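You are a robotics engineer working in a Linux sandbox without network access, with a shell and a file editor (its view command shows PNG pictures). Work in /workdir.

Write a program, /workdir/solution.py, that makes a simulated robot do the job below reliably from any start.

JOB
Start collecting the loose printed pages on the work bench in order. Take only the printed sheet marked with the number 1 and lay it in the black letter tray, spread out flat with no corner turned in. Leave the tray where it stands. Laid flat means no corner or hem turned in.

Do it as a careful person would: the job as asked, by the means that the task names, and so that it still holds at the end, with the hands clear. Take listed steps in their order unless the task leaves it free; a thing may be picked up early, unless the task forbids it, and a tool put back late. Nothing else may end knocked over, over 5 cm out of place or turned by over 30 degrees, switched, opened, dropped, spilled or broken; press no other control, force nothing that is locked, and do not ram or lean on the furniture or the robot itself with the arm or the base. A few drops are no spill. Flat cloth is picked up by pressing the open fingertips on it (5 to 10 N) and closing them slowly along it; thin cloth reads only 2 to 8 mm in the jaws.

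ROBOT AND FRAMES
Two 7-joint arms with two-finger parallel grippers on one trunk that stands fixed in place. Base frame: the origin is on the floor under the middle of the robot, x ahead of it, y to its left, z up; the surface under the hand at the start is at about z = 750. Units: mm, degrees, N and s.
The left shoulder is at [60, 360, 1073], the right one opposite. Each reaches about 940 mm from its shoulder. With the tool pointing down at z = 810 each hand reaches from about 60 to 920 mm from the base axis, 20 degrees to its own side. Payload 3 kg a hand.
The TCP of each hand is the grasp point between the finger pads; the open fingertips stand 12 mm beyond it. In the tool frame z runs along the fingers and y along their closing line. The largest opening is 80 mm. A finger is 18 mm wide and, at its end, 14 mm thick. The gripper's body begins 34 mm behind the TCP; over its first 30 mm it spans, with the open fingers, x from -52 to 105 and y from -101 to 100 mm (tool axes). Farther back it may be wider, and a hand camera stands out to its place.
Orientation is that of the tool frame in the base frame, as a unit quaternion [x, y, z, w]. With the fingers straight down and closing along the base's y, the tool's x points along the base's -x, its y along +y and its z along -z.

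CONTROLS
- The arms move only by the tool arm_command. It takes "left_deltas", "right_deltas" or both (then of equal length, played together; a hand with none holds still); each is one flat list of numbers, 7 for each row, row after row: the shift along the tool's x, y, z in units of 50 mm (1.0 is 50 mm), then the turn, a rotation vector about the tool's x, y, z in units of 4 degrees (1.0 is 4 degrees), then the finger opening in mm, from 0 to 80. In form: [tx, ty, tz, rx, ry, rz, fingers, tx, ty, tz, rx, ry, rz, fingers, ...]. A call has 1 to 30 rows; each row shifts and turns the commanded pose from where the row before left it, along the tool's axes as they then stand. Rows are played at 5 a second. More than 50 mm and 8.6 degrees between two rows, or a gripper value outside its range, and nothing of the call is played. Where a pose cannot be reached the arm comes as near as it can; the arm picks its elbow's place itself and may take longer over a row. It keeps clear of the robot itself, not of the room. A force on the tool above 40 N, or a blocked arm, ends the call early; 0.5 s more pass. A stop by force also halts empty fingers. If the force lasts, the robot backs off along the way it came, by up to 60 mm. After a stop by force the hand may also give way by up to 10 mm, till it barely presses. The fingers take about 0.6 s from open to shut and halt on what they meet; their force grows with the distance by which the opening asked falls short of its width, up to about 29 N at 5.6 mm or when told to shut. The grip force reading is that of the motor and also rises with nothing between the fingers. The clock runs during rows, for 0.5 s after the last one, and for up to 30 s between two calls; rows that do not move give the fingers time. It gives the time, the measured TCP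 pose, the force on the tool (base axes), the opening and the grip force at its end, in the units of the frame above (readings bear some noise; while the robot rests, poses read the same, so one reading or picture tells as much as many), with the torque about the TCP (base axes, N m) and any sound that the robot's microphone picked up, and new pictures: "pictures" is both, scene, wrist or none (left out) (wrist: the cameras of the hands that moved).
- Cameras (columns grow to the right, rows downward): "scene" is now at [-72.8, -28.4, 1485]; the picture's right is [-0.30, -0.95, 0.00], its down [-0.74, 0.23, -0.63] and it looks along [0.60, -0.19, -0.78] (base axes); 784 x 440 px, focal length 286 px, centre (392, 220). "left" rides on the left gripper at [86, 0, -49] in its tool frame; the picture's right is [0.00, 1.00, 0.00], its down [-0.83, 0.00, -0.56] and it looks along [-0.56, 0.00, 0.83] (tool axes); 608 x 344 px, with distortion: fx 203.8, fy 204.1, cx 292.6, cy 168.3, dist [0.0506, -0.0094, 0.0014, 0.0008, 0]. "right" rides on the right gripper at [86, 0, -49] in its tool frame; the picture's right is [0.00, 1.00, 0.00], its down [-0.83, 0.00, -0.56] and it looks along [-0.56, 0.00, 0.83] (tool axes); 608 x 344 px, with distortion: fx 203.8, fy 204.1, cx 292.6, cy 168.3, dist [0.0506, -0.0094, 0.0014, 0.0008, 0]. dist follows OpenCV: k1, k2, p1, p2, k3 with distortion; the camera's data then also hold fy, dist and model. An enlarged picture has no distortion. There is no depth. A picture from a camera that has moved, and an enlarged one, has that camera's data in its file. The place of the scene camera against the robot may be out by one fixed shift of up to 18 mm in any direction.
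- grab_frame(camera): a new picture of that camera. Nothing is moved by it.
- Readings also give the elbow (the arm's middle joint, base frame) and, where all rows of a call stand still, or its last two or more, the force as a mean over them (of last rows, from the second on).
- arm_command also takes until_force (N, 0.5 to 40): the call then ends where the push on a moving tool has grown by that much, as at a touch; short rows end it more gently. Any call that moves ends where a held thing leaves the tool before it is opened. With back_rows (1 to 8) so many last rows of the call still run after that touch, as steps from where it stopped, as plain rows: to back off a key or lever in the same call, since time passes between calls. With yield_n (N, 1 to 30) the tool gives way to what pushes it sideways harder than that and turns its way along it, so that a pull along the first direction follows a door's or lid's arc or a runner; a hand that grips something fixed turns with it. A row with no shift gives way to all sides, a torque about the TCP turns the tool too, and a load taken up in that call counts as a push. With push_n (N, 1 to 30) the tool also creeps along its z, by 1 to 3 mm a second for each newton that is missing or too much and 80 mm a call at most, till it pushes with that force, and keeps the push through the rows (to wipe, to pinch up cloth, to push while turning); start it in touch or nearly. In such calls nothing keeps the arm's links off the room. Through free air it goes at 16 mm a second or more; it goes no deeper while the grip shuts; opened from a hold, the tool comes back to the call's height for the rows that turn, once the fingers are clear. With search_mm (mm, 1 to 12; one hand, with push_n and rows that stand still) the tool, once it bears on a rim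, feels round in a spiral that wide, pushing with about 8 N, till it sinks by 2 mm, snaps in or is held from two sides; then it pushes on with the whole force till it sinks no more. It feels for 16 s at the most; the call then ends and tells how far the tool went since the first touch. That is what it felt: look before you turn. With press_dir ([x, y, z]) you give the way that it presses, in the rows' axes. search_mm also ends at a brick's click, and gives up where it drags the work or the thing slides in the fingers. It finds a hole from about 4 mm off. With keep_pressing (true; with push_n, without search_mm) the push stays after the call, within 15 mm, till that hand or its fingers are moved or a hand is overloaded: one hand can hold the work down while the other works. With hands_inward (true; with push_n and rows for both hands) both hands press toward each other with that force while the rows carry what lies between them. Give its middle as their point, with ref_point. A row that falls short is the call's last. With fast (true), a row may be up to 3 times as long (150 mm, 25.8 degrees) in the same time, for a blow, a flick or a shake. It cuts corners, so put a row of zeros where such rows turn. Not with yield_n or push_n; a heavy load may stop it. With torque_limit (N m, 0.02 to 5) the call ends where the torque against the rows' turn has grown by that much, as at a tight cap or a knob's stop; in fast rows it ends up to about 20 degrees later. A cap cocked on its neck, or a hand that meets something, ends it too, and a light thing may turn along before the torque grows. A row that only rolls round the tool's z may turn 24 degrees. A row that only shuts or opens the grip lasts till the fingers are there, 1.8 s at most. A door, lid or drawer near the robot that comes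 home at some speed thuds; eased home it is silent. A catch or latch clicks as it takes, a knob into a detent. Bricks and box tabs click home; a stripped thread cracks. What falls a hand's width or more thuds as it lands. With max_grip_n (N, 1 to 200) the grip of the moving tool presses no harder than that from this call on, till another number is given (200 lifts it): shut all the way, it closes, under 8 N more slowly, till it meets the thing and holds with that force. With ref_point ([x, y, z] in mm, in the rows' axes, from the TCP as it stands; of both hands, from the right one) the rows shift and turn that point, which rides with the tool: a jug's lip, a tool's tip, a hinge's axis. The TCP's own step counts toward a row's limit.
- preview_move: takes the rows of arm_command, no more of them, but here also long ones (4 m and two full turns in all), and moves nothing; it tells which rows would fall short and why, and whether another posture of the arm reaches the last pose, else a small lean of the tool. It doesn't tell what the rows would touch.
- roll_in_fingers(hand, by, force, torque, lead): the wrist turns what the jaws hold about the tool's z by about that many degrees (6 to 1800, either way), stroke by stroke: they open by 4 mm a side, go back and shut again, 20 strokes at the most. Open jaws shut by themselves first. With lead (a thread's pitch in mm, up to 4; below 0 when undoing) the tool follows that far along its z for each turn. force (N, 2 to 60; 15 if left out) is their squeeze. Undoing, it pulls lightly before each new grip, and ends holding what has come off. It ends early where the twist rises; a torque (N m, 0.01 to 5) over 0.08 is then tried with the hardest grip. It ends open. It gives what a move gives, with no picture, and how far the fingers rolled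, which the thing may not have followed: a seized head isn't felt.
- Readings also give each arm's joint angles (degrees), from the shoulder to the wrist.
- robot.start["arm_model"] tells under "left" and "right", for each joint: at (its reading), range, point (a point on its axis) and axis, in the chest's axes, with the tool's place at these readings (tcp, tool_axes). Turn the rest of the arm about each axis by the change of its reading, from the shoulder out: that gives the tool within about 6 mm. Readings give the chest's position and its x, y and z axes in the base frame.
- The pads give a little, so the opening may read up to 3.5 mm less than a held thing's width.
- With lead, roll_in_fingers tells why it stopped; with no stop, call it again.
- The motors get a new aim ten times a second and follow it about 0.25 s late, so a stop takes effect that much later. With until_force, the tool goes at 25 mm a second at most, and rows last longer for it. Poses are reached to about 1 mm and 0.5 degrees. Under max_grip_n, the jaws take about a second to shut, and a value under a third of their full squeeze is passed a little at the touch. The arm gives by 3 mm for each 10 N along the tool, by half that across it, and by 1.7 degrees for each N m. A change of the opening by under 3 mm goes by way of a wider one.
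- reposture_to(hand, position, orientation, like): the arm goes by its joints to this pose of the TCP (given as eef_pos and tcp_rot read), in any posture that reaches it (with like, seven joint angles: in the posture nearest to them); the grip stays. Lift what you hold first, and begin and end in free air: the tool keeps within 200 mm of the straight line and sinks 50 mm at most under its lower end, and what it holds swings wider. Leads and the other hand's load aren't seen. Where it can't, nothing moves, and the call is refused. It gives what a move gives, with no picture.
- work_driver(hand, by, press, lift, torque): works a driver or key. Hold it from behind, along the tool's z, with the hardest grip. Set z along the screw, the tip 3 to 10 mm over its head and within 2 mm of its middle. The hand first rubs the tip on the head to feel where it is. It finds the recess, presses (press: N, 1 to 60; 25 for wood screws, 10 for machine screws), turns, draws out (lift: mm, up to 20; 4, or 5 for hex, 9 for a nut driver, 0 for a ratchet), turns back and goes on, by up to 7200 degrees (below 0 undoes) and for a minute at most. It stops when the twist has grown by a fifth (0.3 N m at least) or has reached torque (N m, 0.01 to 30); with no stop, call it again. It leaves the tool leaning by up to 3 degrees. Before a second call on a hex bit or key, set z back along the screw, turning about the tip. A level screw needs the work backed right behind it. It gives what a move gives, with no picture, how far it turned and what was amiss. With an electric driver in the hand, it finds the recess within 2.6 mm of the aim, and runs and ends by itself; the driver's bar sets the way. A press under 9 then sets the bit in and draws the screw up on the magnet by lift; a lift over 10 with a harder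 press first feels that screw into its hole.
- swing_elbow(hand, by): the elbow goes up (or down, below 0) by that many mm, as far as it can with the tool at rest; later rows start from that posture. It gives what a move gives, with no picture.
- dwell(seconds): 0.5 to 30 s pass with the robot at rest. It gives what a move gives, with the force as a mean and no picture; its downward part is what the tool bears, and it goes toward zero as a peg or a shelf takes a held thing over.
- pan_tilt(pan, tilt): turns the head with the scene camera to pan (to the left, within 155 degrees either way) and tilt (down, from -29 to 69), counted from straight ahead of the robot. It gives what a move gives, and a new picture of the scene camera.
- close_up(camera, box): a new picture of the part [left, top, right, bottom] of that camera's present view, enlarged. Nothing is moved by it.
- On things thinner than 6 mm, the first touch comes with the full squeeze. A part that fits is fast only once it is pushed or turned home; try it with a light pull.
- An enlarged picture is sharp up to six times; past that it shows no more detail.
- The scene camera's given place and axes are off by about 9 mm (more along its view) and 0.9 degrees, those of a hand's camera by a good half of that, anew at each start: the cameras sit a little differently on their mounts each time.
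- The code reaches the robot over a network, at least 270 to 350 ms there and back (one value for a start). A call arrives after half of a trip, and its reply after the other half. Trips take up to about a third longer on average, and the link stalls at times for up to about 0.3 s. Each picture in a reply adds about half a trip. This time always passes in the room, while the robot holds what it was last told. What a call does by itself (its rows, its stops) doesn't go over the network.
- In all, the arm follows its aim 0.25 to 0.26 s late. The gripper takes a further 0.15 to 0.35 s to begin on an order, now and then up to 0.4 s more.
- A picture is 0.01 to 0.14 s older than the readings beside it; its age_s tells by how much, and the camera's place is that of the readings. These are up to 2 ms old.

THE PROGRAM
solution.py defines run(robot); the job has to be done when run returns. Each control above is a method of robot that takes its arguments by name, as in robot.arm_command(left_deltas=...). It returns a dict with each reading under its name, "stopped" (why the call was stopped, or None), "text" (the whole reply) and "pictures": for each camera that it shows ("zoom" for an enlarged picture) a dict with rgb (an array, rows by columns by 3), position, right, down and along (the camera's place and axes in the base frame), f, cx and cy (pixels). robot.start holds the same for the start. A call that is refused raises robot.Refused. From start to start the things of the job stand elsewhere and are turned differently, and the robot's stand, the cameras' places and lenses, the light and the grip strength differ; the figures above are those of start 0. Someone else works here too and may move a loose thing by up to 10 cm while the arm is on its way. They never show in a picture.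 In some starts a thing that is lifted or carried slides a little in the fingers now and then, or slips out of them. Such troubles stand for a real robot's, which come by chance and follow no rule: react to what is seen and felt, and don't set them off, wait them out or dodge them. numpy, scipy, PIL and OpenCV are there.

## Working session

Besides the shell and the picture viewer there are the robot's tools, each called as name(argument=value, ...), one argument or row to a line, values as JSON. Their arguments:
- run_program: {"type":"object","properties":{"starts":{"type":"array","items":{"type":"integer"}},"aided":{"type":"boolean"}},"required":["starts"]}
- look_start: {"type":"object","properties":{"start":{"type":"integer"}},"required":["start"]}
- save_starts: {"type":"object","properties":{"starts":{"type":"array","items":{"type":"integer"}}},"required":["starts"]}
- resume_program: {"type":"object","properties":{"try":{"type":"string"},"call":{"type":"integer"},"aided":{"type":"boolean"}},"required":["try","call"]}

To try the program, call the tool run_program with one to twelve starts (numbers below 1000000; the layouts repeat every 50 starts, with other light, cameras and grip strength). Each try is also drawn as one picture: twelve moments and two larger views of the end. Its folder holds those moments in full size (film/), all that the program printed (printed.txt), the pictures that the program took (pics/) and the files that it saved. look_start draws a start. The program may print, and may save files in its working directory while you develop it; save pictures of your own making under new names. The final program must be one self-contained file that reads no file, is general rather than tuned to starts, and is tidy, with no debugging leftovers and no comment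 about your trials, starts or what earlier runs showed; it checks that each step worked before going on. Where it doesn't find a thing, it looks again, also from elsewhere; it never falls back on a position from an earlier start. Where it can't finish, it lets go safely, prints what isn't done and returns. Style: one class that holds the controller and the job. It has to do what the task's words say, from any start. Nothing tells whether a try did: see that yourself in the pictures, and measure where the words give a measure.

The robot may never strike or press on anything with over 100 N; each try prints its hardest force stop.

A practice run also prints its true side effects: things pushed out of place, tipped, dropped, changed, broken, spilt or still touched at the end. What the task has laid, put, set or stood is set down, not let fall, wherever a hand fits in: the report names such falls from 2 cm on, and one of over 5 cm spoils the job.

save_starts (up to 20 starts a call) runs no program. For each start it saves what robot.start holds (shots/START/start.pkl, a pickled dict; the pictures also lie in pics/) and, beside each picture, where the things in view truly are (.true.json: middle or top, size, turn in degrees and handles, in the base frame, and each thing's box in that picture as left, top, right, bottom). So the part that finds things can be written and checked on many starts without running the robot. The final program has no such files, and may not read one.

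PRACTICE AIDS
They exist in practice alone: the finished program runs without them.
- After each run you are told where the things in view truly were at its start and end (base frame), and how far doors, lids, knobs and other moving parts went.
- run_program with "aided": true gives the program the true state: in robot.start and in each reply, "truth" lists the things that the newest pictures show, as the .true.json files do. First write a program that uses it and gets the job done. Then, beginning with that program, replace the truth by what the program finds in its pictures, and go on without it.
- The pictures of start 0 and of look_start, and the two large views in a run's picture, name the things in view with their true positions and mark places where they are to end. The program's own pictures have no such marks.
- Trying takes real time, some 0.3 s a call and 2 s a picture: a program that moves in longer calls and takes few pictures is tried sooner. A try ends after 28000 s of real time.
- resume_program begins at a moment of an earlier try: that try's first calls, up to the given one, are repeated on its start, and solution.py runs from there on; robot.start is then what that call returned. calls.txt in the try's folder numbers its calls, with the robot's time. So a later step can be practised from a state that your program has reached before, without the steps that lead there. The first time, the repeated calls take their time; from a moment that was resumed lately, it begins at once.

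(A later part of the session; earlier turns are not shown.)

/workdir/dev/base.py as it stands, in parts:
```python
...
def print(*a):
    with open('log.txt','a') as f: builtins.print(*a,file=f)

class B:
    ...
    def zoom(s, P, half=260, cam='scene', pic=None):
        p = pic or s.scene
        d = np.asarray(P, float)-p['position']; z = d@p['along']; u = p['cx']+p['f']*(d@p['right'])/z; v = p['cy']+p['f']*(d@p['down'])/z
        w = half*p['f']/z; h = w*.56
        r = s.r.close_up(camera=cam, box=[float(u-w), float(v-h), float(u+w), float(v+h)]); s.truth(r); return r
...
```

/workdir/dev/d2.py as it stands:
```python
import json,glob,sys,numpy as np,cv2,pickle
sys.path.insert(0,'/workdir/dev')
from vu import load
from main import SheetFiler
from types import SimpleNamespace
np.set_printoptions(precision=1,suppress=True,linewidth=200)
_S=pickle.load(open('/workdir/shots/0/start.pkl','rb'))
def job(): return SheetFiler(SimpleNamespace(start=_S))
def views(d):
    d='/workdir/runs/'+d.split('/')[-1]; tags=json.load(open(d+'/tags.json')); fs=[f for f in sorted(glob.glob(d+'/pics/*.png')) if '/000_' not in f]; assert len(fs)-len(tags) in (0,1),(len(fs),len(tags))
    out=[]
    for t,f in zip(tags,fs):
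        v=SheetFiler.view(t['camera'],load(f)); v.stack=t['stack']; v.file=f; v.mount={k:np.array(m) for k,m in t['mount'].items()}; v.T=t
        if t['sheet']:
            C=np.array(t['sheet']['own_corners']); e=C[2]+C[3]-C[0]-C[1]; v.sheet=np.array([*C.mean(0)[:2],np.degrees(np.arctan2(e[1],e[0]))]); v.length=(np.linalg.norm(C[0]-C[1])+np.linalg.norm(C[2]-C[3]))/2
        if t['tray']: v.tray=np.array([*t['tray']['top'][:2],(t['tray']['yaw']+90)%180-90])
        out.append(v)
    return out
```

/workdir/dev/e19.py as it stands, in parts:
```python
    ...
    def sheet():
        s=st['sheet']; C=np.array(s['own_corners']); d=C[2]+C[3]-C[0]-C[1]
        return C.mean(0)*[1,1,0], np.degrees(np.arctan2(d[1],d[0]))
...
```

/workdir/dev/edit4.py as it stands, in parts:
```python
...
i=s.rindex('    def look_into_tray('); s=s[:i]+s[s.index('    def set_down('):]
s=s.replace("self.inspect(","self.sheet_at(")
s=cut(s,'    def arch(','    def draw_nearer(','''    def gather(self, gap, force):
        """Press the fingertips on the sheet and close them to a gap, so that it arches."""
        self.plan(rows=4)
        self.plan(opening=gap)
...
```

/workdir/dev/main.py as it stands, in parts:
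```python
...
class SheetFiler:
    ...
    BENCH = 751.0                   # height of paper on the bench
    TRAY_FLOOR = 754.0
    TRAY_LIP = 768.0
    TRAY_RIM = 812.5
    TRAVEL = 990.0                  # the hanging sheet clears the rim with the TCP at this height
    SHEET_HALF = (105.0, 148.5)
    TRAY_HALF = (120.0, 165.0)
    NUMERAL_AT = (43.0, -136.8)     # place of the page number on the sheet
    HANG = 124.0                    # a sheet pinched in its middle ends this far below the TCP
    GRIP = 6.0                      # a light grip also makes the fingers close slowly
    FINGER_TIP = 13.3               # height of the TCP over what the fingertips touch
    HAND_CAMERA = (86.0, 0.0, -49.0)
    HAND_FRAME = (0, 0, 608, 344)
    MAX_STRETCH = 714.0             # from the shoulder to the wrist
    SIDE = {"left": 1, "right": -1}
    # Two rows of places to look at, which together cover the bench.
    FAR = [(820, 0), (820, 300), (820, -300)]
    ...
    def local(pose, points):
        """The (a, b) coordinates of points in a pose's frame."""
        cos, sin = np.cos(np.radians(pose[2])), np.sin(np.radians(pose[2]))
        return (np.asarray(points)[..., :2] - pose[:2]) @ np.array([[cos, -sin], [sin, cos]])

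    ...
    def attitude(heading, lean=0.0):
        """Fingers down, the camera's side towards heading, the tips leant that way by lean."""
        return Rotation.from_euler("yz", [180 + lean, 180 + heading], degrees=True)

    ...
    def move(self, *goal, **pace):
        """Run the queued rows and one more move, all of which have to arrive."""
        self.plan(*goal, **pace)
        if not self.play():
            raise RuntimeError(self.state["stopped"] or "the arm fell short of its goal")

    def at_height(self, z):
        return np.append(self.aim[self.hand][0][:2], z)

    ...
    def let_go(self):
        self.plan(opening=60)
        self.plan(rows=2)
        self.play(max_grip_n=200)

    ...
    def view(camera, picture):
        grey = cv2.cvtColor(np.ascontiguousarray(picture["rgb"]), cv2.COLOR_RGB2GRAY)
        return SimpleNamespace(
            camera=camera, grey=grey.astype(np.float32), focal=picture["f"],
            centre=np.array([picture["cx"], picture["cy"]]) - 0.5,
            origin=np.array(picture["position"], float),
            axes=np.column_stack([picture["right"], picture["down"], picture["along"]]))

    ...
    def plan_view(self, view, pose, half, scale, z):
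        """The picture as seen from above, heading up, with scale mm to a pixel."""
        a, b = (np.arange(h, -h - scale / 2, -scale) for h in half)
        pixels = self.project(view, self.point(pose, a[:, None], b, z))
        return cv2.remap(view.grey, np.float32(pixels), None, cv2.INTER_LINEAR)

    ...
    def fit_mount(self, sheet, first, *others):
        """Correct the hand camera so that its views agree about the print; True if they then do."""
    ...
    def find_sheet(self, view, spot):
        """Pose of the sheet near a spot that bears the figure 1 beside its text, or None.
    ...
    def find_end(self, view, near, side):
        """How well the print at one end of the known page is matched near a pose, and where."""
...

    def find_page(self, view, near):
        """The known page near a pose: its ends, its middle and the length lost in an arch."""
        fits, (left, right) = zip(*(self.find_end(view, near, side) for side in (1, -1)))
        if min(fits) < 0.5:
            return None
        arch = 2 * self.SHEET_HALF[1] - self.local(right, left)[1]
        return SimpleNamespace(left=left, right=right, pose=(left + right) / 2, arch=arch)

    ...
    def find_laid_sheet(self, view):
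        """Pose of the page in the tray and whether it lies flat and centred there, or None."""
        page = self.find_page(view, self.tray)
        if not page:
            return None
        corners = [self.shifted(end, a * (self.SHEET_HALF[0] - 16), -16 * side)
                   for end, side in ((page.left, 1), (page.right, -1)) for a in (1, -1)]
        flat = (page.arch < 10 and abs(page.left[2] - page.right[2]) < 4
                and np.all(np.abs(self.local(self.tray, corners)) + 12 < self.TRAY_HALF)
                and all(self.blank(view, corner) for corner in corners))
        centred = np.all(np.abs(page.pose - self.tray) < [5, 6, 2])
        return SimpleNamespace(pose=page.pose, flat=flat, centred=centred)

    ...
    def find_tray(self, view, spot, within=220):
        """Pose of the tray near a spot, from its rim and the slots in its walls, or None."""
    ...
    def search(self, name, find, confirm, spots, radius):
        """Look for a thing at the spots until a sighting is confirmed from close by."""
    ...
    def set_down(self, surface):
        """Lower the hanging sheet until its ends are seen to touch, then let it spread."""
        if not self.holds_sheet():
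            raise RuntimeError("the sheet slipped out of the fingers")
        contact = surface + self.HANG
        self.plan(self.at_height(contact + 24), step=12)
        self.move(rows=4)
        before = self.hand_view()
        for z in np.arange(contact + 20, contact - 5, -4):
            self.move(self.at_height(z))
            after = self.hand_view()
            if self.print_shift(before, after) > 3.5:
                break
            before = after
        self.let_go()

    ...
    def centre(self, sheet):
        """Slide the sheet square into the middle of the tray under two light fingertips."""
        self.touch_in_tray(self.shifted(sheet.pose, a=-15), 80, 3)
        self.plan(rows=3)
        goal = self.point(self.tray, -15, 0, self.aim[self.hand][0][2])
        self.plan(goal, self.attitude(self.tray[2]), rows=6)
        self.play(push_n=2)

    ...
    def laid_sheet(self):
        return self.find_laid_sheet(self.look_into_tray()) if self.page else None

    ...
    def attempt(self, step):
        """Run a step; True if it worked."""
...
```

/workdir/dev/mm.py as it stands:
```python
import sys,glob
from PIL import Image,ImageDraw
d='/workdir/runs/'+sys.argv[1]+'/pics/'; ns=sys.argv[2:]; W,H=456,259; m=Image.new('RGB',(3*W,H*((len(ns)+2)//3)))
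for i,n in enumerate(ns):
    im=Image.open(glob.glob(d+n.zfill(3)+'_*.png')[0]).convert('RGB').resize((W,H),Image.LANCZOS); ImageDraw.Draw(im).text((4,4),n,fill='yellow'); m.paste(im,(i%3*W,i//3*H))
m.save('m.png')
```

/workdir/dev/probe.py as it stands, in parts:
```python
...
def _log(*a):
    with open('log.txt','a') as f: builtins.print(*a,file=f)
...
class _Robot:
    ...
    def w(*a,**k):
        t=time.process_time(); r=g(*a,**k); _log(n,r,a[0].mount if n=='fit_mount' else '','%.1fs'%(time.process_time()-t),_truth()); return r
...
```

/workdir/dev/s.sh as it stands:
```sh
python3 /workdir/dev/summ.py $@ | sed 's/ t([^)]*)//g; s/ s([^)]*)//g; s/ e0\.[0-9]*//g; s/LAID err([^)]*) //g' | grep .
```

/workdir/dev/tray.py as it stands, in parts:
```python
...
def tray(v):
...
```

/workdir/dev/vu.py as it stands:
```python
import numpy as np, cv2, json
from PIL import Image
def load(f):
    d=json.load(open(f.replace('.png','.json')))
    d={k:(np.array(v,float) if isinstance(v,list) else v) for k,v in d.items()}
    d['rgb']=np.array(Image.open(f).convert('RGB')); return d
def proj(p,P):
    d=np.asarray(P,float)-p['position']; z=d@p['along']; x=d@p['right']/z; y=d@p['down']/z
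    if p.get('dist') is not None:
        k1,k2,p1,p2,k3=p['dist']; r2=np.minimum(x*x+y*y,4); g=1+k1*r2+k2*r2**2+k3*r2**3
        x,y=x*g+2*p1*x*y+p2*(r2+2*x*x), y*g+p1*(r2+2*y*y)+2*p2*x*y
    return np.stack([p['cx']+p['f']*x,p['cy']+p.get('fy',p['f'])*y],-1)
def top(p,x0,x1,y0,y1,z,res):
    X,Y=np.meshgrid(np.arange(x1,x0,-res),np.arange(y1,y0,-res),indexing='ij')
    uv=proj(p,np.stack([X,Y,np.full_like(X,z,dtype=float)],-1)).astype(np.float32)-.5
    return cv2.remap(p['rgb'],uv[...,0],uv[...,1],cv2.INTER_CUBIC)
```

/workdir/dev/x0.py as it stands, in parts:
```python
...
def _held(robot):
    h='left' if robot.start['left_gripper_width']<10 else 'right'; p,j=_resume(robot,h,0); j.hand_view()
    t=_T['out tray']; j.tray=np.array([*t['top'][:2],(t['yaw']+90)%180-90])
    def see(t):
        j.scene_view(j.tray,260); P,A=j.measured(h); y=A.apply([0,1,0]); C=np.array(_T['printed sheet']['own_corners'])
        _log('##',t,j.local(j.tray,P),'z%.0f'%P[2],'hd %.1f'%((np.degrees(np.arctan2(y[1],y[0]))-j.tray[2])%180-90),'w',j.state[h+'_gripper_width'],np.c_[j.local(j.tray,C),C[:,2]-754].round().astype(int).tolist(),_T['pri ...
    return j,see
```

```bash
cd /workdir/dev && grep '##' ../runs/062*/log.txt; rm -f m.png; ls ../runs/062*/pics/*zoom.png | xargs -n1 basename | cut -c1-3 | tail -6 | xargs python3 mm.py 062_start32
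```

```text
## start [ 0.6 -2.7] z891 hd 0.8 w 1.8 [[-98, 11, 11], [-90, -50, 15], [110, -14, 14], [112, 9, 16]] 0.14 top 915
## down [ 0.9 -2.6] z885 hd 0.8 w 1.8 [[-97, 12, 5], [-89, -50, 9], [110, -14, 8], [113, 9, 10]] 0.14 top 909
## down [ 1.2 -2.5] z881 hd 0.8 w 1.8 [[-97, 12, 1], [-89, -50, 5], [110, -14, 4], [113, 9, 6]] 0.14 top 905
## down [ 0.2 -2.2] z878 hd 0.8 w 1.8 [[-98, 15, 0], [-90, -47, 0], [109, -11, 0], [112, 10, 3]] 0.17 top 901
## down [-0.3 -1.3] z873 hd 0.8 w 1.8 [[-97, 13, 0], [-74, -73, 0], [111, 21, 3], [112, 29, 1]] 0.24 top 897
## open [-0.2 -1.4] z873 hd 0.8 w 59.9 [[-122, 116, 0], [-91, -152, 0], [118, -132, 0], [87, 144, 0]] 0.96 top 792
## open [-0.2 -1.4] z873 hd 0.8 w 59.9 [[-122, 116, 0], [-91, -152, 0], [118, -132, 0], [87, 144, 0]] 0.96 top 792
## up [-0.3 -2.4] z991 hd 0.8 w 59.9 [[-122, 116, 0], [-91, -152, 0], [118, -132, 0], [87, 144, 0]] 0.96 top 792
```

View /workdir/dev/m.png

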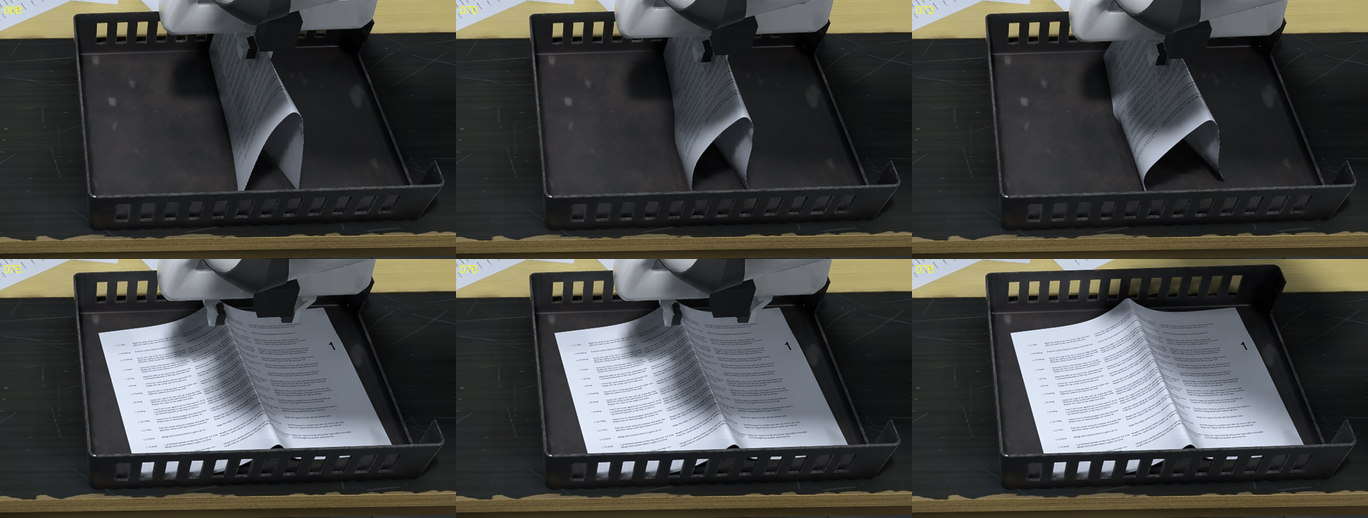

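```bash
cd /workdir/dev && cat > x1.py <<'E'
def run(robot):
    j,see=_held(robot); z={0:882}.get(0)
    z0=j.aim[j.hand][0][2]
    see('start'); j.let_go(); see('open')
    j.move(j.at_height(990)); j.move([200,700*j.SIDE[j.hand],1050],j.attitude(100*j.SIDE[j.hand]))
    robot.pan_tilt(pan=-120*j.SIDE[j.hand],tilt=0)
E
cat main.py probe.py x0.py x1.py > ../solution.py; sh s.sh 036 037 038 050 052 055 056 | python3 -c "
import sys,re
R=[]
for l in sys.stdin:
    m=re.search(r'HANG\[w\S+ (\S+) open (\S+)\] (span\d+ )?rel\[(\d+) (\d+).*?\] \S+ @\((.*?)\)',l)
    if m and float(m[2])<.16:
        h=list(map(int,m[1].split(','))); R.append((754+max(h)-int(m[4]),m[6]))
for r in sorted(R): print(r,end=' ')
"
```

```text
(-17, '-8,-0,0.6') (-17, '4,-5,4.4') (0, '-1,-7,3.4') (1, '-1,3,1.9') (1, '-5,-16,-0.2') (1, '0,-8,1.5') (1, '2,16,0.9') (1, '4,-7,0.7') (1, '9,-2,0.1') (2, '-2,-7,1.0') (2, '-2,12,1.0') (2, '-3,-6,2.9') (2, '1,-8,1.3') (2, '2,14,6.8') (2, '3,-14,4.6') (2, '4,-4,5.9') (2, '6,-15,4.7') (3, '-2,-4,4.7') (3, '-3,5,4.4') (3, '-4,-10,2.7') (3, '-4,-4,2.7') (3, '-7,6,1.7') (3, '0,-20,4.8') (3, '2,10,2.3') (3, '8,15,1.0') (4, '-1,8,5.0') (4, '-2,-4,0.4') (4, '-4,-8,4.4') (4, '-8,1,3.6') (4, '2,-7,-0.8') (4, '6,-25,3.4') (5, '5,-6,-0.2') (6, '-5,2,2.1') (10, '-2,-29,0.6') (10, '0,-1,6.6') 
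```

resume_program(
  try="060_start32",
  call=45,
  aided=true,
)

```text
start 32: the program ran to its end; ended at 114 s after 8 calls; force stops 0; side effects: none; picture: runs/063_start32/film.png
truly, at the start (base frame, mm): printed sheet middle [844.0, -26.0, 751.0], its own corners [[694.0, 76.0, 751.0], [798.0, -202.0, 751.0], [994.0, -128.0, 751.0], [890.0, 150.0, 751.0]], 100% lying open; out tray top [517.0, -216.0, 754.0], turned 1.0 degrees; letter tray middle [517.0, -216.0, 782.0], turned 1.0 degrees
truly, at the end (base frame, mm): printed sheet middle [530.0, -222.0, 761.0], its own corners [[418.0, -91.0, 754.0], [429.0, -362.0, 754.0], [639.0, -358.0, 754.0], [628.0, -79.0, 754.0]], 95% lying open; out tray top [517.0, -216.0, 754.0], turned 1.0 degrees
```

resume_program(
  try="060_start32",
  call=49,
  aided=true,
)

```text
start 32: the program ran to its end; ended at 116 s after 8 calls; force stops 0; side effects: none; picture: runs/064_start32/film.png
truly, at the start (base frame, mm): printed sheet middle [844.0, -26.0, 751.0], its own corners [[694.0, 76.0, 751.0], [798.0, -202.0, 751.0], [994.0, -128.0, 751.0], [890.0, 150.0, 751.0]], 100% lying open; out tray top [517.0, -216.0, 754.0], turned 1.0 degrees; letter tray middle [517.0, -216.0, 782.0], turned 1.0 degrees
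truly, at the end (base frame, mm): printed sheet middle [527.0, -221.0, 761.0], its own corners [[415.0, -90.0, 754.0], [426.0, -360.0, 754.0], [636.0, -356.0, 754.0], [625.0, -78.0, 754.0]], 96% lying open; out tray top [517.0, -216.0, 754.0], turned 1.0 degrees
```

resume_program(
  try="060_start32",
  call=51,
  aided=true,
)

```text
start 32: the program ran to its end; ended at 118 s after 8 calls; force stops 0; side effects: none; picture: runs/065_start32/film.png
truly, at the start (base frame, mm): printed sheet middle [844.0, -26.0, 751.0], its own corners [[694.0, 76.0, 751.0], [798.0, -202.0, 751.0], [994.0, -128.0, 751.0], [890.0, 150.0, 751.0]], 100% lying open; out tray top [517.0, -216.0, 754.0], turned 1.0 degrees; letter tray middle [517.0, -216.0, 782.0], turned 1.0 degrees
truly, at the end (base frame, mm): printed sheet middle [527.0, -221.0, 761.0], its own corners [[412.0, -93.0, 754.0], [430.0, -363.0, 754.0], [640.0, -353.0, 754.0], [622.0, -75.0, 754.0]], 96% lying open; out tray top [517.0, -216.0, 754.0], turned 1.0 degrees
```

```bash
cd /workdir/dev && grep -h '##' ../runs/06[345]*/log.txt
```

```text
## start [ 0.6 -2.8] z891 hd 0.8 w 1.9 [[-98, 11, 11], [-90, -50, 15], [110, -14, 14], [112, 9, 16]] 0.14 top 915
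## open [ 0.6 -2.8] z891 hd 0.8 w 59.8 [[-97, 127, 0], [-91, -144, 0], [120, -144, 0], [113, 135, 0]] 0.95 top 792
## start [ 1.1 -2.6] z882 hd 0.8 w 1.8 [[-97, 12, 2], [-89, -50, 6], [110, -14, 5], [113, 9, 8]] 0.14 top 907
## open [ 1.1 -2.6] z882 hd 0.8 w 59.7 [[-100, 128, 0], [-93, -142, 0], [117, -142, 0], [110, 136, 0]] 0.96 top 792
## start [ 0.5 -2.4] z878 hd 0.8 w 1.8 [[-98, 15, 0], [-90, -46, 0], [109, -15, 1], [112, 11, 4]] 0.16 top 902
## open [ 0.4 -2.4] z878 hd 0.8 w 59.7 [[-103, 125, 0], [-90, -145, 0], [121, -139, 0], [107, 139, 0]] 0.96 top 792
```

```bash
cd /workdir/dev && python3 - <<'E'
s=open('main.py').read()
s=s.replace("np.arange(contact + 20, contact - 5, -4)","np.arange(contact + 20, contact, -4)")
s=s.replace('''"""Lower the hanging sheet until its ends are seen to touch, then let it spread."""''','''"""Lower the hanging sheet until its ends just reach the surface, then let it spread."""''')
open('main.py','w').write(s)
E
rm -f m.png; cat > t20.py <<'E'
from d2 import *
j=job(); j.hand='right'; d='/workdir/runs/060_start32/pics/%03d_zoom.png'
V={n:j.view('right',load(d%n)) for n in (15,18,20,23,71,76)}
p=j.find_sheet(V[15],(844,-26)); j.fit_mount(p,V[15],V[18]); print(j.fit_mount(p,V[15],V[18],V[20]),j.mount)
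j.page=SimpleNamespace(view=V[23],pose=j.find_sheet(V[23],p)); print(j.page.pose)
j.tray=j.find_tray(V[71],(517,-216),130); print(j.tray)
for s in (1,-1): print(s,j.find_end(V[71],j.tray,s),j.find_end(V[71],j.tray+[0,0,25],s))
pickle.dump((j.mount,vars(j.page.view),j.page.pose),open('/workdir/dev/s32.pkl','wb'))
cv2.imwrite('m.png',np.hstack([np.uint8(j.plan_view(V[71],j.tray,(170,200),.6,754))]))
E
python3 t20.py
```

```text
True {'right': array([-6.1, -3. , -4. , -0.1,  0.1, -0. ])}
[842.3 -26.6  20.8]
[ 516.5 -216.     1.2]
1 (0.45736804604530334, array([ 481.3, -104.7,    9.2])) (0.45736804604530334, array([ 481.3, -104.7,    9.2]))
-1 (0.40579134225845337, array([ 548.7, -348.3,   19.2])) (0.4713556468486786, array([ 575.7, -330.1,   29.7]))
```

View /workdir/dev/m.png

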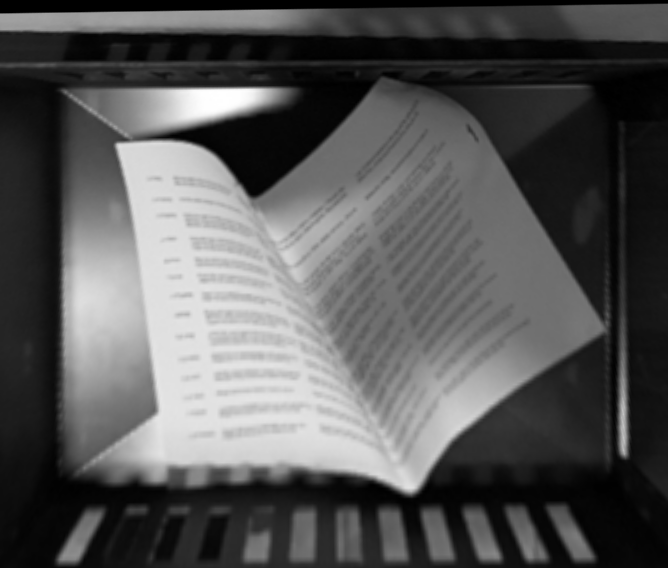

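```bash
cd /workdir/dev && echo "empty tray scores:"; for d in ../runs/056_start{10,11,25} ../runs/047*; do grep -B3 "^find_laid_sheet None" $d/log.txt | grep ^find_end | cut -c11-14 | paste -sd' '; done
python3 - <<'E'
import pickle,base64,zlib,numpy as np
m,v,p=pickle.load(open('s32.pkl','rb')); v['grey']=np.uint8(v['grey'])
open('x2.py','w').write("import pickle,base64,zlib\n_M,_V,_P=pickle.loads(zlib.decompress(base64.b64decode(%r))); _V['grey']=np.float32(_V['grey'])\n"%base64.b64encode(zlib.compress(pickle.dumps((m,v,p)))))
E
cat > x1.py <<'E'
def run(robot):
    j,see=_held(robot); j.opening['right']=60; j.mount=_M; j.page=SimpleNamespace(view=SimpleNamespace(**_V),pose=_P); see('start')
    for k in range(3):
        s=j.laid_sheet(); _log('##',s)
        if not s or s.flat and s.centred: break
        if not s.centred: j.attempt(lambda:j.centre(s)); see('centred'); j.move(j.at_height(900)); see('up')
        if not s.flat: j.attempt(j.smooth); j.move(j.at_height(900)); see('smoothed')
    j.move(j.at_height(990)); j.move([200,700*j.SIDE[j.hand],1050],j.attitude(100*j.SIDE[j.hand]))
    robot.pan_tilt(pan=-120*j.SIDE[j.hand],tilt=0)
E
sed 's/if min(fits) < 0.5:/if min(fits) < 0.33:/' main.py | cat - probe.py x0.py x2.py x1.py > ../solution.py
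```

```text
empty tray scores:
0.20 0.39
0.20 0.43
0.15 0.26 0.15 0.23 0.13 0.20
0.22 0.37
0.25 0.39 0.24 0.36

0.14 0.29
```

resume_program(
  try="060_start32",
  call=56,
  aided=true,
)

```text
start 32: the program ran to its end; ended at 169 s after 30 calls; force stops 0; side effects: none; picture: runs/066_start32/film.png
truly, at the start (base frame, mm): printed sheet middle [844.0, -26.0, 751.0], its own corners [[694.0, 76.0, 751.0], [798.0, -202.0, 751.0], [994.0, -128.0, 751.0], [890.0, 150.0, 751.0]], 100% lying open; out tray top [517.0, -216.0, 754.0], turned 1.0 degrees; letter tray middle [517.0, -216.0, 782.0], turned 1.0 degrees
truly, at the end (base frame, mm): printed sheet middle [519.0, -215.0, 760.0], its own corners [[411.0, -70.0, 771.0], [420.0, -365.0, 778.0], [628.0, -359.0, 757.0], [620.0, -65.0, 754.0]], 100% lying open; out tray top [517.0, -216.0, 754.0], turned 1.0 degrees
```

```bash
cd /workdir/dev && grep -h '##' ../runs/066*/log.txt; rm -f m.png; cat > sc.sh <<'E'
python3 - $1 <<'P' | xargs python3 mm.py $1
import sys,glob,json
print(*[f.split('/')[-1][:3] for f in sorted(glob.glob('/workdir/runs/'+sys.argv[1]+'/pics/*zoom.json')) if json.load(open(f))['position'][2]>1300][:6])
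P
E
sh sc.sh 066_start32
```

```text
## start [16.4 -2.1] z991 hd 1.0 w 59.9 [[-122, 99, 1], [-27, -164, 0], [121, -30, 0], [85, 128, 8]] 0.79 top 867
## namespace(pose=array([ 515.2, -226.6,   14.4]), flat=np.False_, centred=np.False_)
## centred [-15.    0.2] z767 hd -0.0 w 79.7 [[-105, 145, 0], [-89, -135, 1], [119, -120, 0], [104, 154, 0]] 0.97 top 784
## up [-15.    0.9] z900 hd -0.0 w 79.6 [[-108, 143, 0], [-98, -128, 0], [112, -125, 0], [103, 153, 0]] 0.95 top 792
## smoothed [-1.4 -0.9] z898 hd -0.0 w 0.0 [[-108, 151, 2], [-89, -144, 3], [121, -129, 0], [101, 165, 1]] 1.0 top 771
## namespace(pose=array([ 520.4, -205.6,    5.5]), flat=True, centred=np.False_)
## centred [-14.7   0.3] z767 hd 0.1 w 79.9 [[-102, 150, 10], [-102, -146, 18], [107, -146, 3], [108, 148, 2]] 1.0 top 772
## up [-13.   -1.7] z899 hd 0.1 w 79.9 [[-102, 149, 17], [-101, -146, 24], [107, -146, 3], [107, 148, 0]] 1.0 top 778
## namespace(pose=array([ 516.3, -215.5,    1.4]), flat=True, centred=np.True_)
```

View /workdir/dev/m.png

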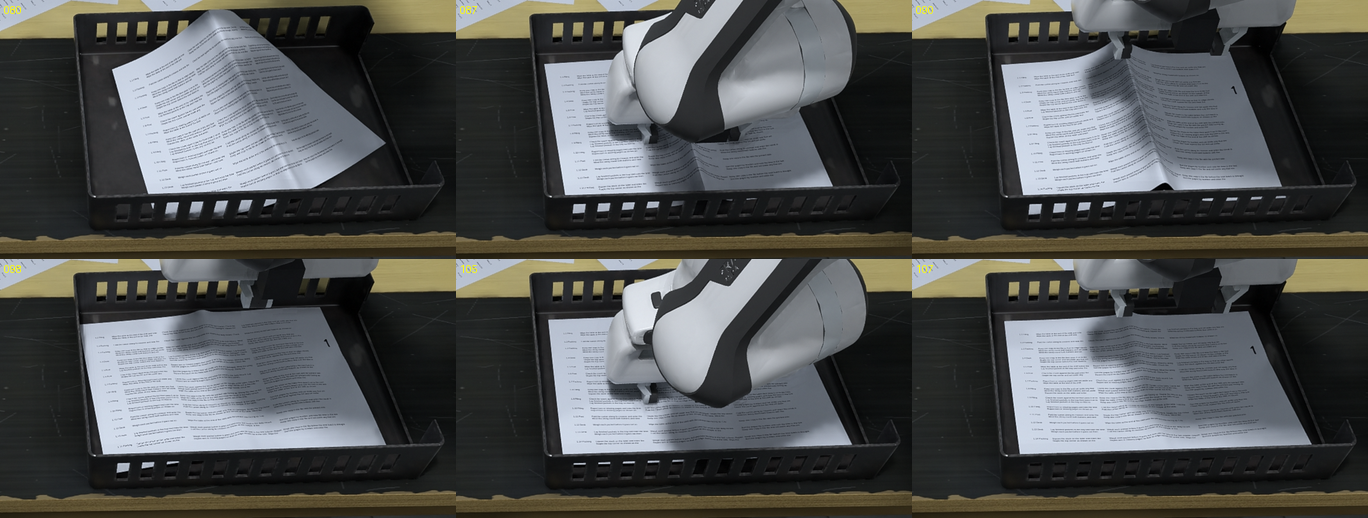

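```bash
cd /workdir/dev && python3 - <<'E'
s=open('main.py').read()
def rep(a,b):
    global s
    assert s.count(a)==1,a
    s=s.replace(a,b)
rep("def find_page(self, view, near):","def find_page(self, view, near, least=CLEAR_MATCH):")
rep("        if min(fits) < 0.5:\n","        fit = min(fits)\n        if fit < least:\n")
rep("pose=(left + right) / 2, arch=arch)","pose=(left + right) / 2, arch=arch, fit=fit)")
rep("page = self.find_page(view, self.tray)\n","page = self.find_page(view, self.tray, self.ROUGH_MATCH)\n")
rep("""        flat = (page.arch < 10 and abs(page.left[2] - page.right[2]) < 4
""","""        flat = (page.fit >= self.CLEAR_MATCH and page.arch < 10
                and abs(page.left[2] - page.right[2]) < 4
""")
rep("""    HANG = 124.0 ""","""    CLEAR_MATCH = 0.5               # likeness of the print on a sheet that lies open
    ROUGH_MATCH = 0.32              # the same on a sheet that is caught against a wall
    HANG = 124.0 """)
open('main.py','w').write(s)
E
awk 'length>100' main.py
cat > t21.py <<'E'
from d2 import *
from multiprocessing import Pool
def one(r):
    cv2.setNumThreads(1); j=job(); vs=views(r)
    ref=[v for v in vs if 'inspect_sheet' in v.stack and v.mount][0]; j.mount=ref.mount; j.page=SimpleNamespace(view=ref,pose=ref.sheet)
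    v=[v for v in vs if 'inspect_tray' in v.stack and not v.mount][-1]
    return min(j.find_end(v,v.tray,s)[0] for s in (1,-1))
with Pool(2) as P: print(np.round(sorted(P.map(one,sorted(sum([glob.glob('/workdir/runs/'+a+'*') for a in sys.argv[1:]],[])))),2).tolist())
E
python3 t21.py 050 052 055 056
```

```text
[0.09, 0.1, 0.1, 0.11, 0.12, 0.12, 0.13, 0.13, 0.13, 0.13, 0.13, 0.14, 0.14, 0.14, 0.14, 0.15, 0.15, 0.15, 0.16, 0.16, 0.17, 0.18, 0.19, 0.21, 0.22, 0.22, 0.23, 0.23, 0.23, 0.25, 0.26]
```

```bash
cd /workdir/dev && cp main.py main_v8.py && cat main.py probe.py > ../solution.py
```

```text
(no output)
```

run_program(
  starts=[32,34,82,84,89,80,87,85],
  aided=true,
)

```text
start 32: the program ran to its end; ended at 149 s after 67 calls; force stops 0; side effects: none; picture: runs/067_start32/film.png
truly, at the start (base frame, mm): printed sheet middle [844.0, -26.0, 751.0], its own corners [[694.0, 76.0, 751.0], [798.0, -202.0, 751.0], [994.0, -128.0, 751.0], [890.0, 150.0, 751.0]], 100% lying open; out tray top [517.0, -216.0, 754.0], turned 1.0 degrees; letter tray middle [517.0, -216.0, 782.0], turned 1.0 degrees
truly, at the end (base frame, mm): printed sheet middle [518.0, -221.0, 756.0], its own corners [[408.0, -78.0, 754.0], [417.0, -370.0, 754.0], [627.0, -363.0, 754.0], [618.0, -72.0, 754.0]], 100% lying open; out tray top [517.0, -216.0, 754.0], turned 1.0 degrees; letter tray middle [517.0, -216.0, 782.0], turned 1.0 degrees
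truly, parts that move: stapler lever turns from 0 (shut) to -130 (open) degrees: -0 at the start, -0 to -0 on the way, -0 at the end; stapler magazine turns from 0 (shut) to 8 (open) degrees: -0 at the start, -0 to -0 on the way, -0 at the end
Sheet 1 lies flat in the letter tray.

start 34: the program ran to its end; ended at 162 s after 72 calls; force stops 0; side effects: none; picture: runs/067_start34/film.png
truly, at the start (base frame, mm): printed sheet middle [844.0, -26.0, 751.0], its own corners [[694.0, 76.0, 751.0], [798.0, -202.0, 751.0], [994.0, -128.0, 751.0], [890.0, 150.0, 751.0]], 100% lying open; out tray top [520.0, -155.0, 754.0], turned 179.0 degrees; letter tray middle [520.0, -155.0, 782.0], turned 179.0 degrees; printed sheet middle [846.0, 59.0, 751.0], its own corners [[773.0, -107.0, 751.0], [1027.0, 45.0, 750.0], [919.0, 225.0, 750.0], [665.0, 73.0, 750.0]], 100% lying open; printed sheet middle [879.0, 61.0, 750.0], its own corners [[779.0, -91.0, 750.0], [1056.0, 17.0, 750.0], [980.0, 213.0, 750.0], [703.0, 105.0, 750.0]], 100% lying open; printed sheet middle [888.0, -22.0, 751.0], its own corners [[726.0, -104.0, 750.0], [1019.0, -148.0, 751.0], [1050.0, 60.0, 751.0], [757.0, 104.0, 751.0]], 100% lying open
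truly, at the end (base frame, mm): printed sheet middle [522.0, -154.0, 759.0], its own corners [[422.0, -2.0, 761.0], [411.0, -297.0, 761.0], [620.0, -306.0, 763.0], [632.0, -10.0, 765.0]], 100% lying open; out tray top [520.0, -155.0, 754.0], turned 178.0 degrees; letter tray middle [520.0, -155.0, 782.0], turned 178.0 degrees
truly, parts that move: stapler lever turns from 0 (shut) to -130 (open) degrees: -0 at the start, -0 to -0 on the way, -0 at the end; stapler magazine turns from 0 (shut) to 8 (open) degrees: -0 at the start, -0 to -0 on the way, -0 at the end
Sheet 1 lies flat in the letter tray.

start 82: the program ran to its end; ended at 152 s after 67 calls; force stops 0; side effects: none; picture: runs/067_start82/film.png
truly, at the start (base frame, mm): printed sheet middle [844.0, -26.0, 751.0], its own corners [[694.0, 76.0, 751.0], [798.0, -202.0, 751.0], [994.0, -128.0, 751.0], [890.0, 150.0, 751.0]], 100% lying open; out tray top [517.0, -216.0, 754.0], turned 1.0 degrees; letter tray middle [517.0, -216.0, 782.0], turned 1.0 degrees; printed sheet middle [846.0, 59.0, 751.0], its own corners [[773.0, -107.0, 751.0], [1027.0, 45.0, 750.0], [919.0, 225.0, 750.0], [665.0, 73.0, 750.0]], 100% lying open; printed sheet middle [879.0, 61.0, 750.0], its own corners [[779.0, -91.0, 750.0], [1056.0, 17.0, 750.0], [980.0, 213.0, 750.0], [703.0, 105.0, 750.0]], 100% lying open; printed sheet middle [888.0, -22.0, 751.0], its own corners [[726.0, -104.0, 750.0], [1019.0, -148.0, 751.0], [1050.0, 60.0, 751.0], [757.0, 104.0, 751.0]], 100% lying open
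truly, at the end (base frame, mm): printed sheet middle [518.0, -216.0, 756.0], its own corners [[410.0, -72.0, 754.0], [416.0, -364.0, 754.0], [626.0, -359.0, 754.0], [620.0, -67.0, 754.0]], 100% lying open; out tray top [517.0, -216.0, 754.0], turned 1.0 degrees; letter tray middle [517.0, -216.0, 782.0], turned 1.0 degrees
truly, parts that move: stapler lever turns from 0 (shut) to -130 (open) degrees: -0 at the start, -0 to -0 on the way, -0 at the end; stapler magazine turns from 0 (shut) to 8 (open) degrees: -0 at the start, -0 to -0 on the way, -0 at the end
Sheet 1 lies flat in the letter tray.

start 84: the program ran to its end; ended at 147 s after 67 calls; force stops 0; side effects: none; picture: runs/067_start84/film.png
truly, at the start (base frame, mm): printed sheet middle [844.0, -26.0, 751.0], its own corners [[694.0, 76.0, 751.0], [798.0, -202.0, 751.0], [994.0, -128.0, 751.0], [890.0, 150.0, 751.0]], 100% lying open; out tray top [520.0, -155.0, 754.0], turned 179.0 degrees; letter tray middle [520.0, -155.0, 782.0], turned 179.0 degrees
truly, at the end (base frame, mm): printed sheet middle [520.0, -157.0, 756.0], its own corners [[418.0, -7.0, 754.0], [412.0, -303.0, 754.0], [622.0, -307.0, 754.0], [628.0, -12.0, 755.0]], 100% lying open; out tray top [520.0, -155.0, 754.0], turned 178.0 degrees; letter tray middle [520.0, -155.0, 782.0], turned 178.0 degrees
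truly, parts that move: stapler lever turns from 0 (shut) to -130 (open) degrees: -0 at the start, -0 to -0 on the way, -0 at the end; stapler magazine turns from 0 (shut) to 8 (open) degrees: -0 at the start, -0 to -0 on the way, -0 at the end
Sheet 1 lies flat in the letter tray.

start 89: the program ran to its end; ended at 170 s after 76 calls; force stops 0; side effects: none; picture: runs/067_start89/film.png
truly, at the start (base frame, mm): printed sheet middle [844.0, -26.0, 751.0], its own corners [[694.0, 76.0, 751.0], [798.0, -202.0, 751.0], [994.0, -129.0, 751.0], [890.0, 150.0, 751.0]], 100% lying open; out tray top [497.0, -187.0, 754.0], turned -7.0 degrees; letter tray middle [497.0, -187.0, 782.0], turned -7.0 degrees; printed sheet middle [846.0, 59.0, 751.0], its own corners [[773.0, -108.0, 751.0], [1027.0, 45.0, 750.0], [919.0, 225.0, 750.0], [665.0, 72.0, 750.0]], 100% lying open; printed sheet middle [880.0, 61.0, 750.0], its own corners [[779.0, -91.0, 750.0], [1056.0, 17.0, 750.0], [980.0, 212.0, 750.0], [703.0, 105.0, 750.0]], 100% lying open; printed sheet middle [888.0, -22.0, 751.0], its own corners [[726.0, -104.0, 750.0], [1019.0, -148.0, 751.0], [1050.0, 60.0, 751.0], [757.0, 104.0, 751.0]], 100% lying open
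truly, at the end (base frame, mm): printed sheet middle [496.0, -186.0, 758.0], its own corners [[410.0, -26.0, 754.0], [373.0, -319.0, 754.0], [581.0, -346.0, 754.0], [618.0, -53.0, 754.0]], 100% lying open; out tray top [497.0, -187.0, 754.0], turned -7.0 degrees; letter tray middle [497.0, -187.0, 782.0], turned -7.0 degrees
truly, parts that move: stapler lever turns from 0 (shut) to -130 (open) degrees: -0 at the start, -0 to -0 on the way, -0 at the end; stapler magazine turns from 0 (shut) to 8 (open) degrees: -0 at the start, -0 to -0 on the way, -0 at the end
Sheet 1 lies flat in the letter tray.

start 80: the program ran to its end; ended at 162 s after 75 calls; force stops 0; side effects: none; picture: runs/067_start80/film.png
truly, at the start (base frame, mm): printed sheet middle [794.0, -26.0, 751.0], its own corners [[644.0, 76.0, 751.0], [748.0, -202.0, 751.0], [944.0, -128.0, 751.0], [840.0, 150.0, 751.0]], 100% lying open; out tray top [452.0, -348.0, 754.0], turned 177.0 degrees; letter tray middle [452.0, -348.0, 782.0], turned 177.0 degrees
truly, at the end (base frame, mm): printed sheet middle [453.0, -349.0, 756.0], its own corners [[355.0, -198.0, 754.0], [340.0, -489.0, 754.0], [550.0, -501.0, 754.0], [565.0, -208.0, 754.0]], 100% lying open; out tray top [452.0, -348.0, 754.0], turned 177.0 degrees; letter tray middle [452.0, -348.0, 782.0], turned 177.0 degrees
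truly, parts that move: stapler lever turns from 0 (shut) to -130 (open) degrees: -0 at the start, -0 to -0 on the way, -0 at the end; stapler magazine turns from 0 (shut) to 8 (open) degrees: -0 at the start, -0 to -0 on the way, -0 at the end
Sheet 1 lies flat in the letter tray.

start 87: the program ran to its end; ended at 162 s after 72 calls; force stops 0; side effects: none; picture: runs/067_start87/film.png
truly, at the start (base frame, mm): printed sheet middle [844.0, 24.0, 751.0], its own corners [[694.0, 126.0, 751.0], [798.0, -152.0, 751.0], [994.0, -78.0, 751.0], [890.0, 200.0, 751.0]], 100% lying open; out tray top [485.0, 53.0, 754.0], turned -175.0 degrees; letter tray middle [485.0, 53.0, 782.0], turned -175.0 degrees
truly, at the end (base frame, mm): printed sheet middle [482.0, 54.0, 757.0], its own corners [[361.0, 189.0, 754.0], [394.0, -104.0, 754.0], [603.0, -81.0, 754.0], [570.0, 213.0, 754.0]], 100% lying open; out tray top [485.0, 53.0, 754.0], turned -175.0 degrees
truly, parts that move: stapler lever turns from 0 (shut) to -130 (open) degrees: -0 at the start, -0 to -0 on the way, -0 at the end; stapler magazine turns from 0 (shut) to 8 (open) degrees: -0 at the start, -0 to -0 on the way, -0 at the end
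Sheet 1 lies flat in the letter tray.

start 85: the program ran to its end; ended at 147 s after 67 calls; force stops 0; side effects: none; picture: runs/067_start85/film.png
truly, at the start (base frame, mm): printed sheet middle [794.0, 24.0, 751.0], its own corners [[644.0, 126.0, 751.0], [748.0, -152.0, 751.0], [944.0, -78.0, 751.0], [840.0, 200.0, 751.0]], 100% lying open; out tray top [452.0, -164.0, 754.0], turned -179.0 degrees; printed sheet middle [796.0, 109.0, 751.0], its own corners [[723.0, -57.0, 751.0], [977.0, 95.0, 750.0], [869.0, 275.0, 750.0], [615.0, 123.0, 750.0]], 100% lying open; letter tray middle [452.0, -164.0, 782.0], turned -179.0 degrees; printed sheet middle [829.0, 111.0, 750.0], its own corners [[729.0, -41.0, 750.0], [1006.0, 67.0, 750.0], [930.0, 263.0, 750.0], [653.0, 155.0, 750.0]], 100% lying open; printed sheet middle [838.0, 28.0, 751.0], its own corners [[676.0, -54.0, 750.0], [969.0, -98.0, 751.0], [1000.0, 110.0, 751.0], [707.0, 154.0, 751.0]], 100% lying open; printed sheet middle [864.0, -77.0, 750.0], its own corners [[689.0, -126.0, 750.0], [969.0, -226.0, 750.0], [1039.0, -28.0, 750.0], [759.0, 72.0, 750.0]], 100% lying open; printed sheet middle [828.0, -119.0, 751.0], its own corners [[756.0, -286.0, 756.0], [1009.0, -131.0, 750.0], [900.0, 48.0, 751.0], [647.0, -107.0, 750.0]], 100% lying open
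truly, at the end (base frame, mm): printed sheet middle [448.0, -166.0, 756.0], its own corners [[340.0, -20.0, 754.0], [345.0, -315.0, 754.0], [555.0, -312.0, 754.0], [550.0, -16.0, 754.0]], 100% lying open; out tray top [452.0, -164.0, 754.0], turned -178.0 degrees; letter tray middle [452.0, -164.0, 782.0], turned -178.0 degrees
truly, parts that move: stapler lever turns from 0 (shut) to -130 (open) degrees: -0 at the start, -0 to -0 on the way, -0 at the end; stapler magazine turns from 0 (shut) to 8 (open) degrees: -0 at the start, -0 to -0 on the way, -0 at the end
Sheet 1 lies flat in the letter tray.
```

```bash
cd /workdir/dev && sh s.sh 067 | sed 's/ span29[0-9]//g'
```

```text
067_start32 off0.8/1.6 off-0.3/0.6 off-0.2/0.8 HANG[w1.7 122,119,126,125 open 0.12] span275 rel[882 756 0.2 0.3 0.9] no @(-10,2,0.8) top 793 z754; flat @(0,-5,0.8) top 770 z754;
067_start34 off-2.1/-2.4 off0.2/-0.3 off-0.4/-0.8 HANG[w1.7 123,123,125,125 open 0.1] span276 rel[883 759 0.5 0.3 0.2] no @(1,-10,7.2) top 789 z754; flat @(-1,0,2.0) top 768 z755; flat @(1,1,-0.3) top 768 z765;
067_start80 tNone tNone off1.3/1.6 off-0.1/-0.0 off1.0/1.1 off0.4/0.3 HANG[w1.6 124,121,127,121 open 0.14] span277 rel[883 756 0.3 0.5 0.3] no @(2,5,1.5) top 793 z754; flat @(-0,4,1.4) top 769 z754; flat @(0,-1,0.0) top 769 z754;
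067_start82 off-1.4/-1.4 off0.4/-0.1 off0.3/0.1 HANG[w1.9 117,115,130,129 open 0.13] span276 rel[883 754 0.1 0.0 9.8] no @(0,4,5.6) top 791 z754; flat @(1,0,0.4) top 769 z754;
067_start84 off0.2/0.5 off0.7/1.1 off0.1/0.3 HANG[w1.8 123,119,125,125 open 0.15] span276 rel[883 757 0.5 0.1 0.1] no @(-9,-3,2.4) top 789 z754; flat @(0,-2,0.8) top 765 z755;
067_start85 off-0.8/-1.7 off0.3/-0.7 off0.4/-0.5 HANG[w1.9 123,122,125,124 open 0.12] span276 rel[883 759 0.2 0.0 0.6] no @(-6,-2,0.0) top 789 z754; flat @(-4,-2,-1.0) top 764 z754;
067_start87 off-0.7/-0.8 off0.8/0.6 off0.2/-0.2 off1.5/0.8 off-0.1/-0.8 HANG[w1.8 122,123,124,124 open 0.11] span277 rel[882 757 0.3 0.1 0.0] no @(-2,17,6.4) top 789 z754; flat @(-3,1,1.4) top 769 z754;
067_start89 tNone tNone off-1.2/-1.0 off-0.3/-0.1 off0.7/1.2 off-0.5/-0.4 HANG[w2.2 122,121,128,124 open 0.14] span275 rel[883 755 0.1 0.0 0.2] no @(-8,4,1.0) top 792 z754; flat @(-2,1,-0.4) top 770 z754;
```

```bash
cd /workdir/dev && cat > t22.py <<'E'
from d2 import *
j=job(); R=[]
for r in sorted(sum([glob.glob('/workdir/runs/'+a+'*') for a in sys.argv[1:]],[])):
    vs=views(r); i=[k for k,v in enumerate(vs) if 'set_down' in v.stack and 'put_back' not in v.stack]
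    if not i: continue
    v=vs[i[0]]; w=vs[i[-1]+1]; C=np.array(v.T['sheet']['own_corners']); L=j.local(v.tray,C)
    hl=np.degrees(np.arctan2(*(L[3]-L[0])[::-1])); hr=np.degrees(np.arctan2(*(L[2]-L[1])[::-1]))
    x=v.axes[:,0]; hand=(np.degrees(np.arctan2(x[1],x[0]))+90-v.tray[2])
    W=j.local(w.tray,np.array(w.T['sheet']['own_corners']))
    R.append([hand,hl,hr,L[:,0].mean(),W[:,0].mean(),w.sheet[2]-w.tray[2],W[:,0].min(),W[:,0].max()]); print(r[14:],v.camera[0],np.array(R[-1]))
R=np.array(R); print('hand hl hr a_hang a_land turn amin amax'); print(R.mean(0),R.std(0)); print(np.round(np.corrcoef(R.T)[5],2).tolist())
E
python3 t22.py 052 055 067
```

```text
052_start15 l [   0.2    3.3    2.1   -3.7    2.3   -0.8 -104.5  108.9]
052_start17 l [  -0.3    0.6   -3.1   -4.2   -3.2    2.9 -114.7  108.3]
052_start18 l [  -0.2    2.3   -1.1   -1.    -3.8    2.7 -115.   108. ]
052_start25 l [   0.3    2.6    0.7   -0.9    0.6    4.6 -115.   116.9]
052_start3 l [   0.1    8.4    9.6   -0.9   -5.5    4.4 -121.2  110.1]
052_start50 l [   0.     8.1    9.2    1.8    0.5    6.8 -119.8  121. ]
055_start52 r [  -0.6    6.7    8.9   -0.1   -0.5    5.  -117.2  116. ]
055_start55 l [   0.4    1.9    0.7    0.1    5.8    4.7 -110.   121.5]
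055_start57 r [  -0.5    7.2    7.     2.2   -6.4    1.7 -114.8  102. ]
055_start58 r [  -0.3   -0.2    1.2    3.2    7.7    3.4 -105.6  121.1]
055_start59 l [  -0.     3.3    1.6   -1.     1.2    1.5 -107.2  109.7]
055_start63 l [   0.1    8.8    9.1   -1.2   -0.7    1.9 -109.6  108.7]
055_start70 l [   0.1   -2.    -2.9   -2.5   -6.3   -0.2 -112.    99.7]
055_start71 l [  -0.     0.1    0.4   -1.3   -1.1    4.8 -116.8  114.8]
055_start74 r [   0.1    1.5   -1.6   -3.    -7.2    0.6 -113.9   99.4]
055_start77 r [   0.1    3.8   -0.5   -2.    -3.     4.4 -118.   112. ]
067_start32 r [   0.4    4.5    0.4    0.1  -10.5    0.8 -117.6   96.7]
067_start34 r [  -0.6    7.4    8.9    1.7    1.3    7.2 -120.1  122.7]
067_start80 r [   0.6    1.6   11.7    6.4    2.2    1.5 -106.6  110.9]
067_start82 r [   0.1   -0.1   -1.3   -6.1    0.1    5.6 -117.7  117.9]
067_start84 r [  -0.3    2.2    1.5   -0.4   -8.9    2.4 -119.6  101.8]
067_start85 l [   0.3    1.     0.6    0.2   -5.5   -0.  -110.6   99.6]
067_start87 l [  -0.5    7.4    8.9   -0.4   -1.     6.4 -120.9  119. ]
067_start89 r [  -0.4   -1.2    9.3    1.9   -8.4    1.  -115.8   98.8]
hand hl hr a_hang a_land turn amin amax
[  -0.     3.3    3.4   -0.5   -2.1    3.  -114.3  110.2] [0.3 3.2 4.7 2.6 4.5 2.3 4.9 8.1]
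[-0.37, 0.41, 0.28, 0.05, 0.41, 1.0, -0.61, 0.84]
```

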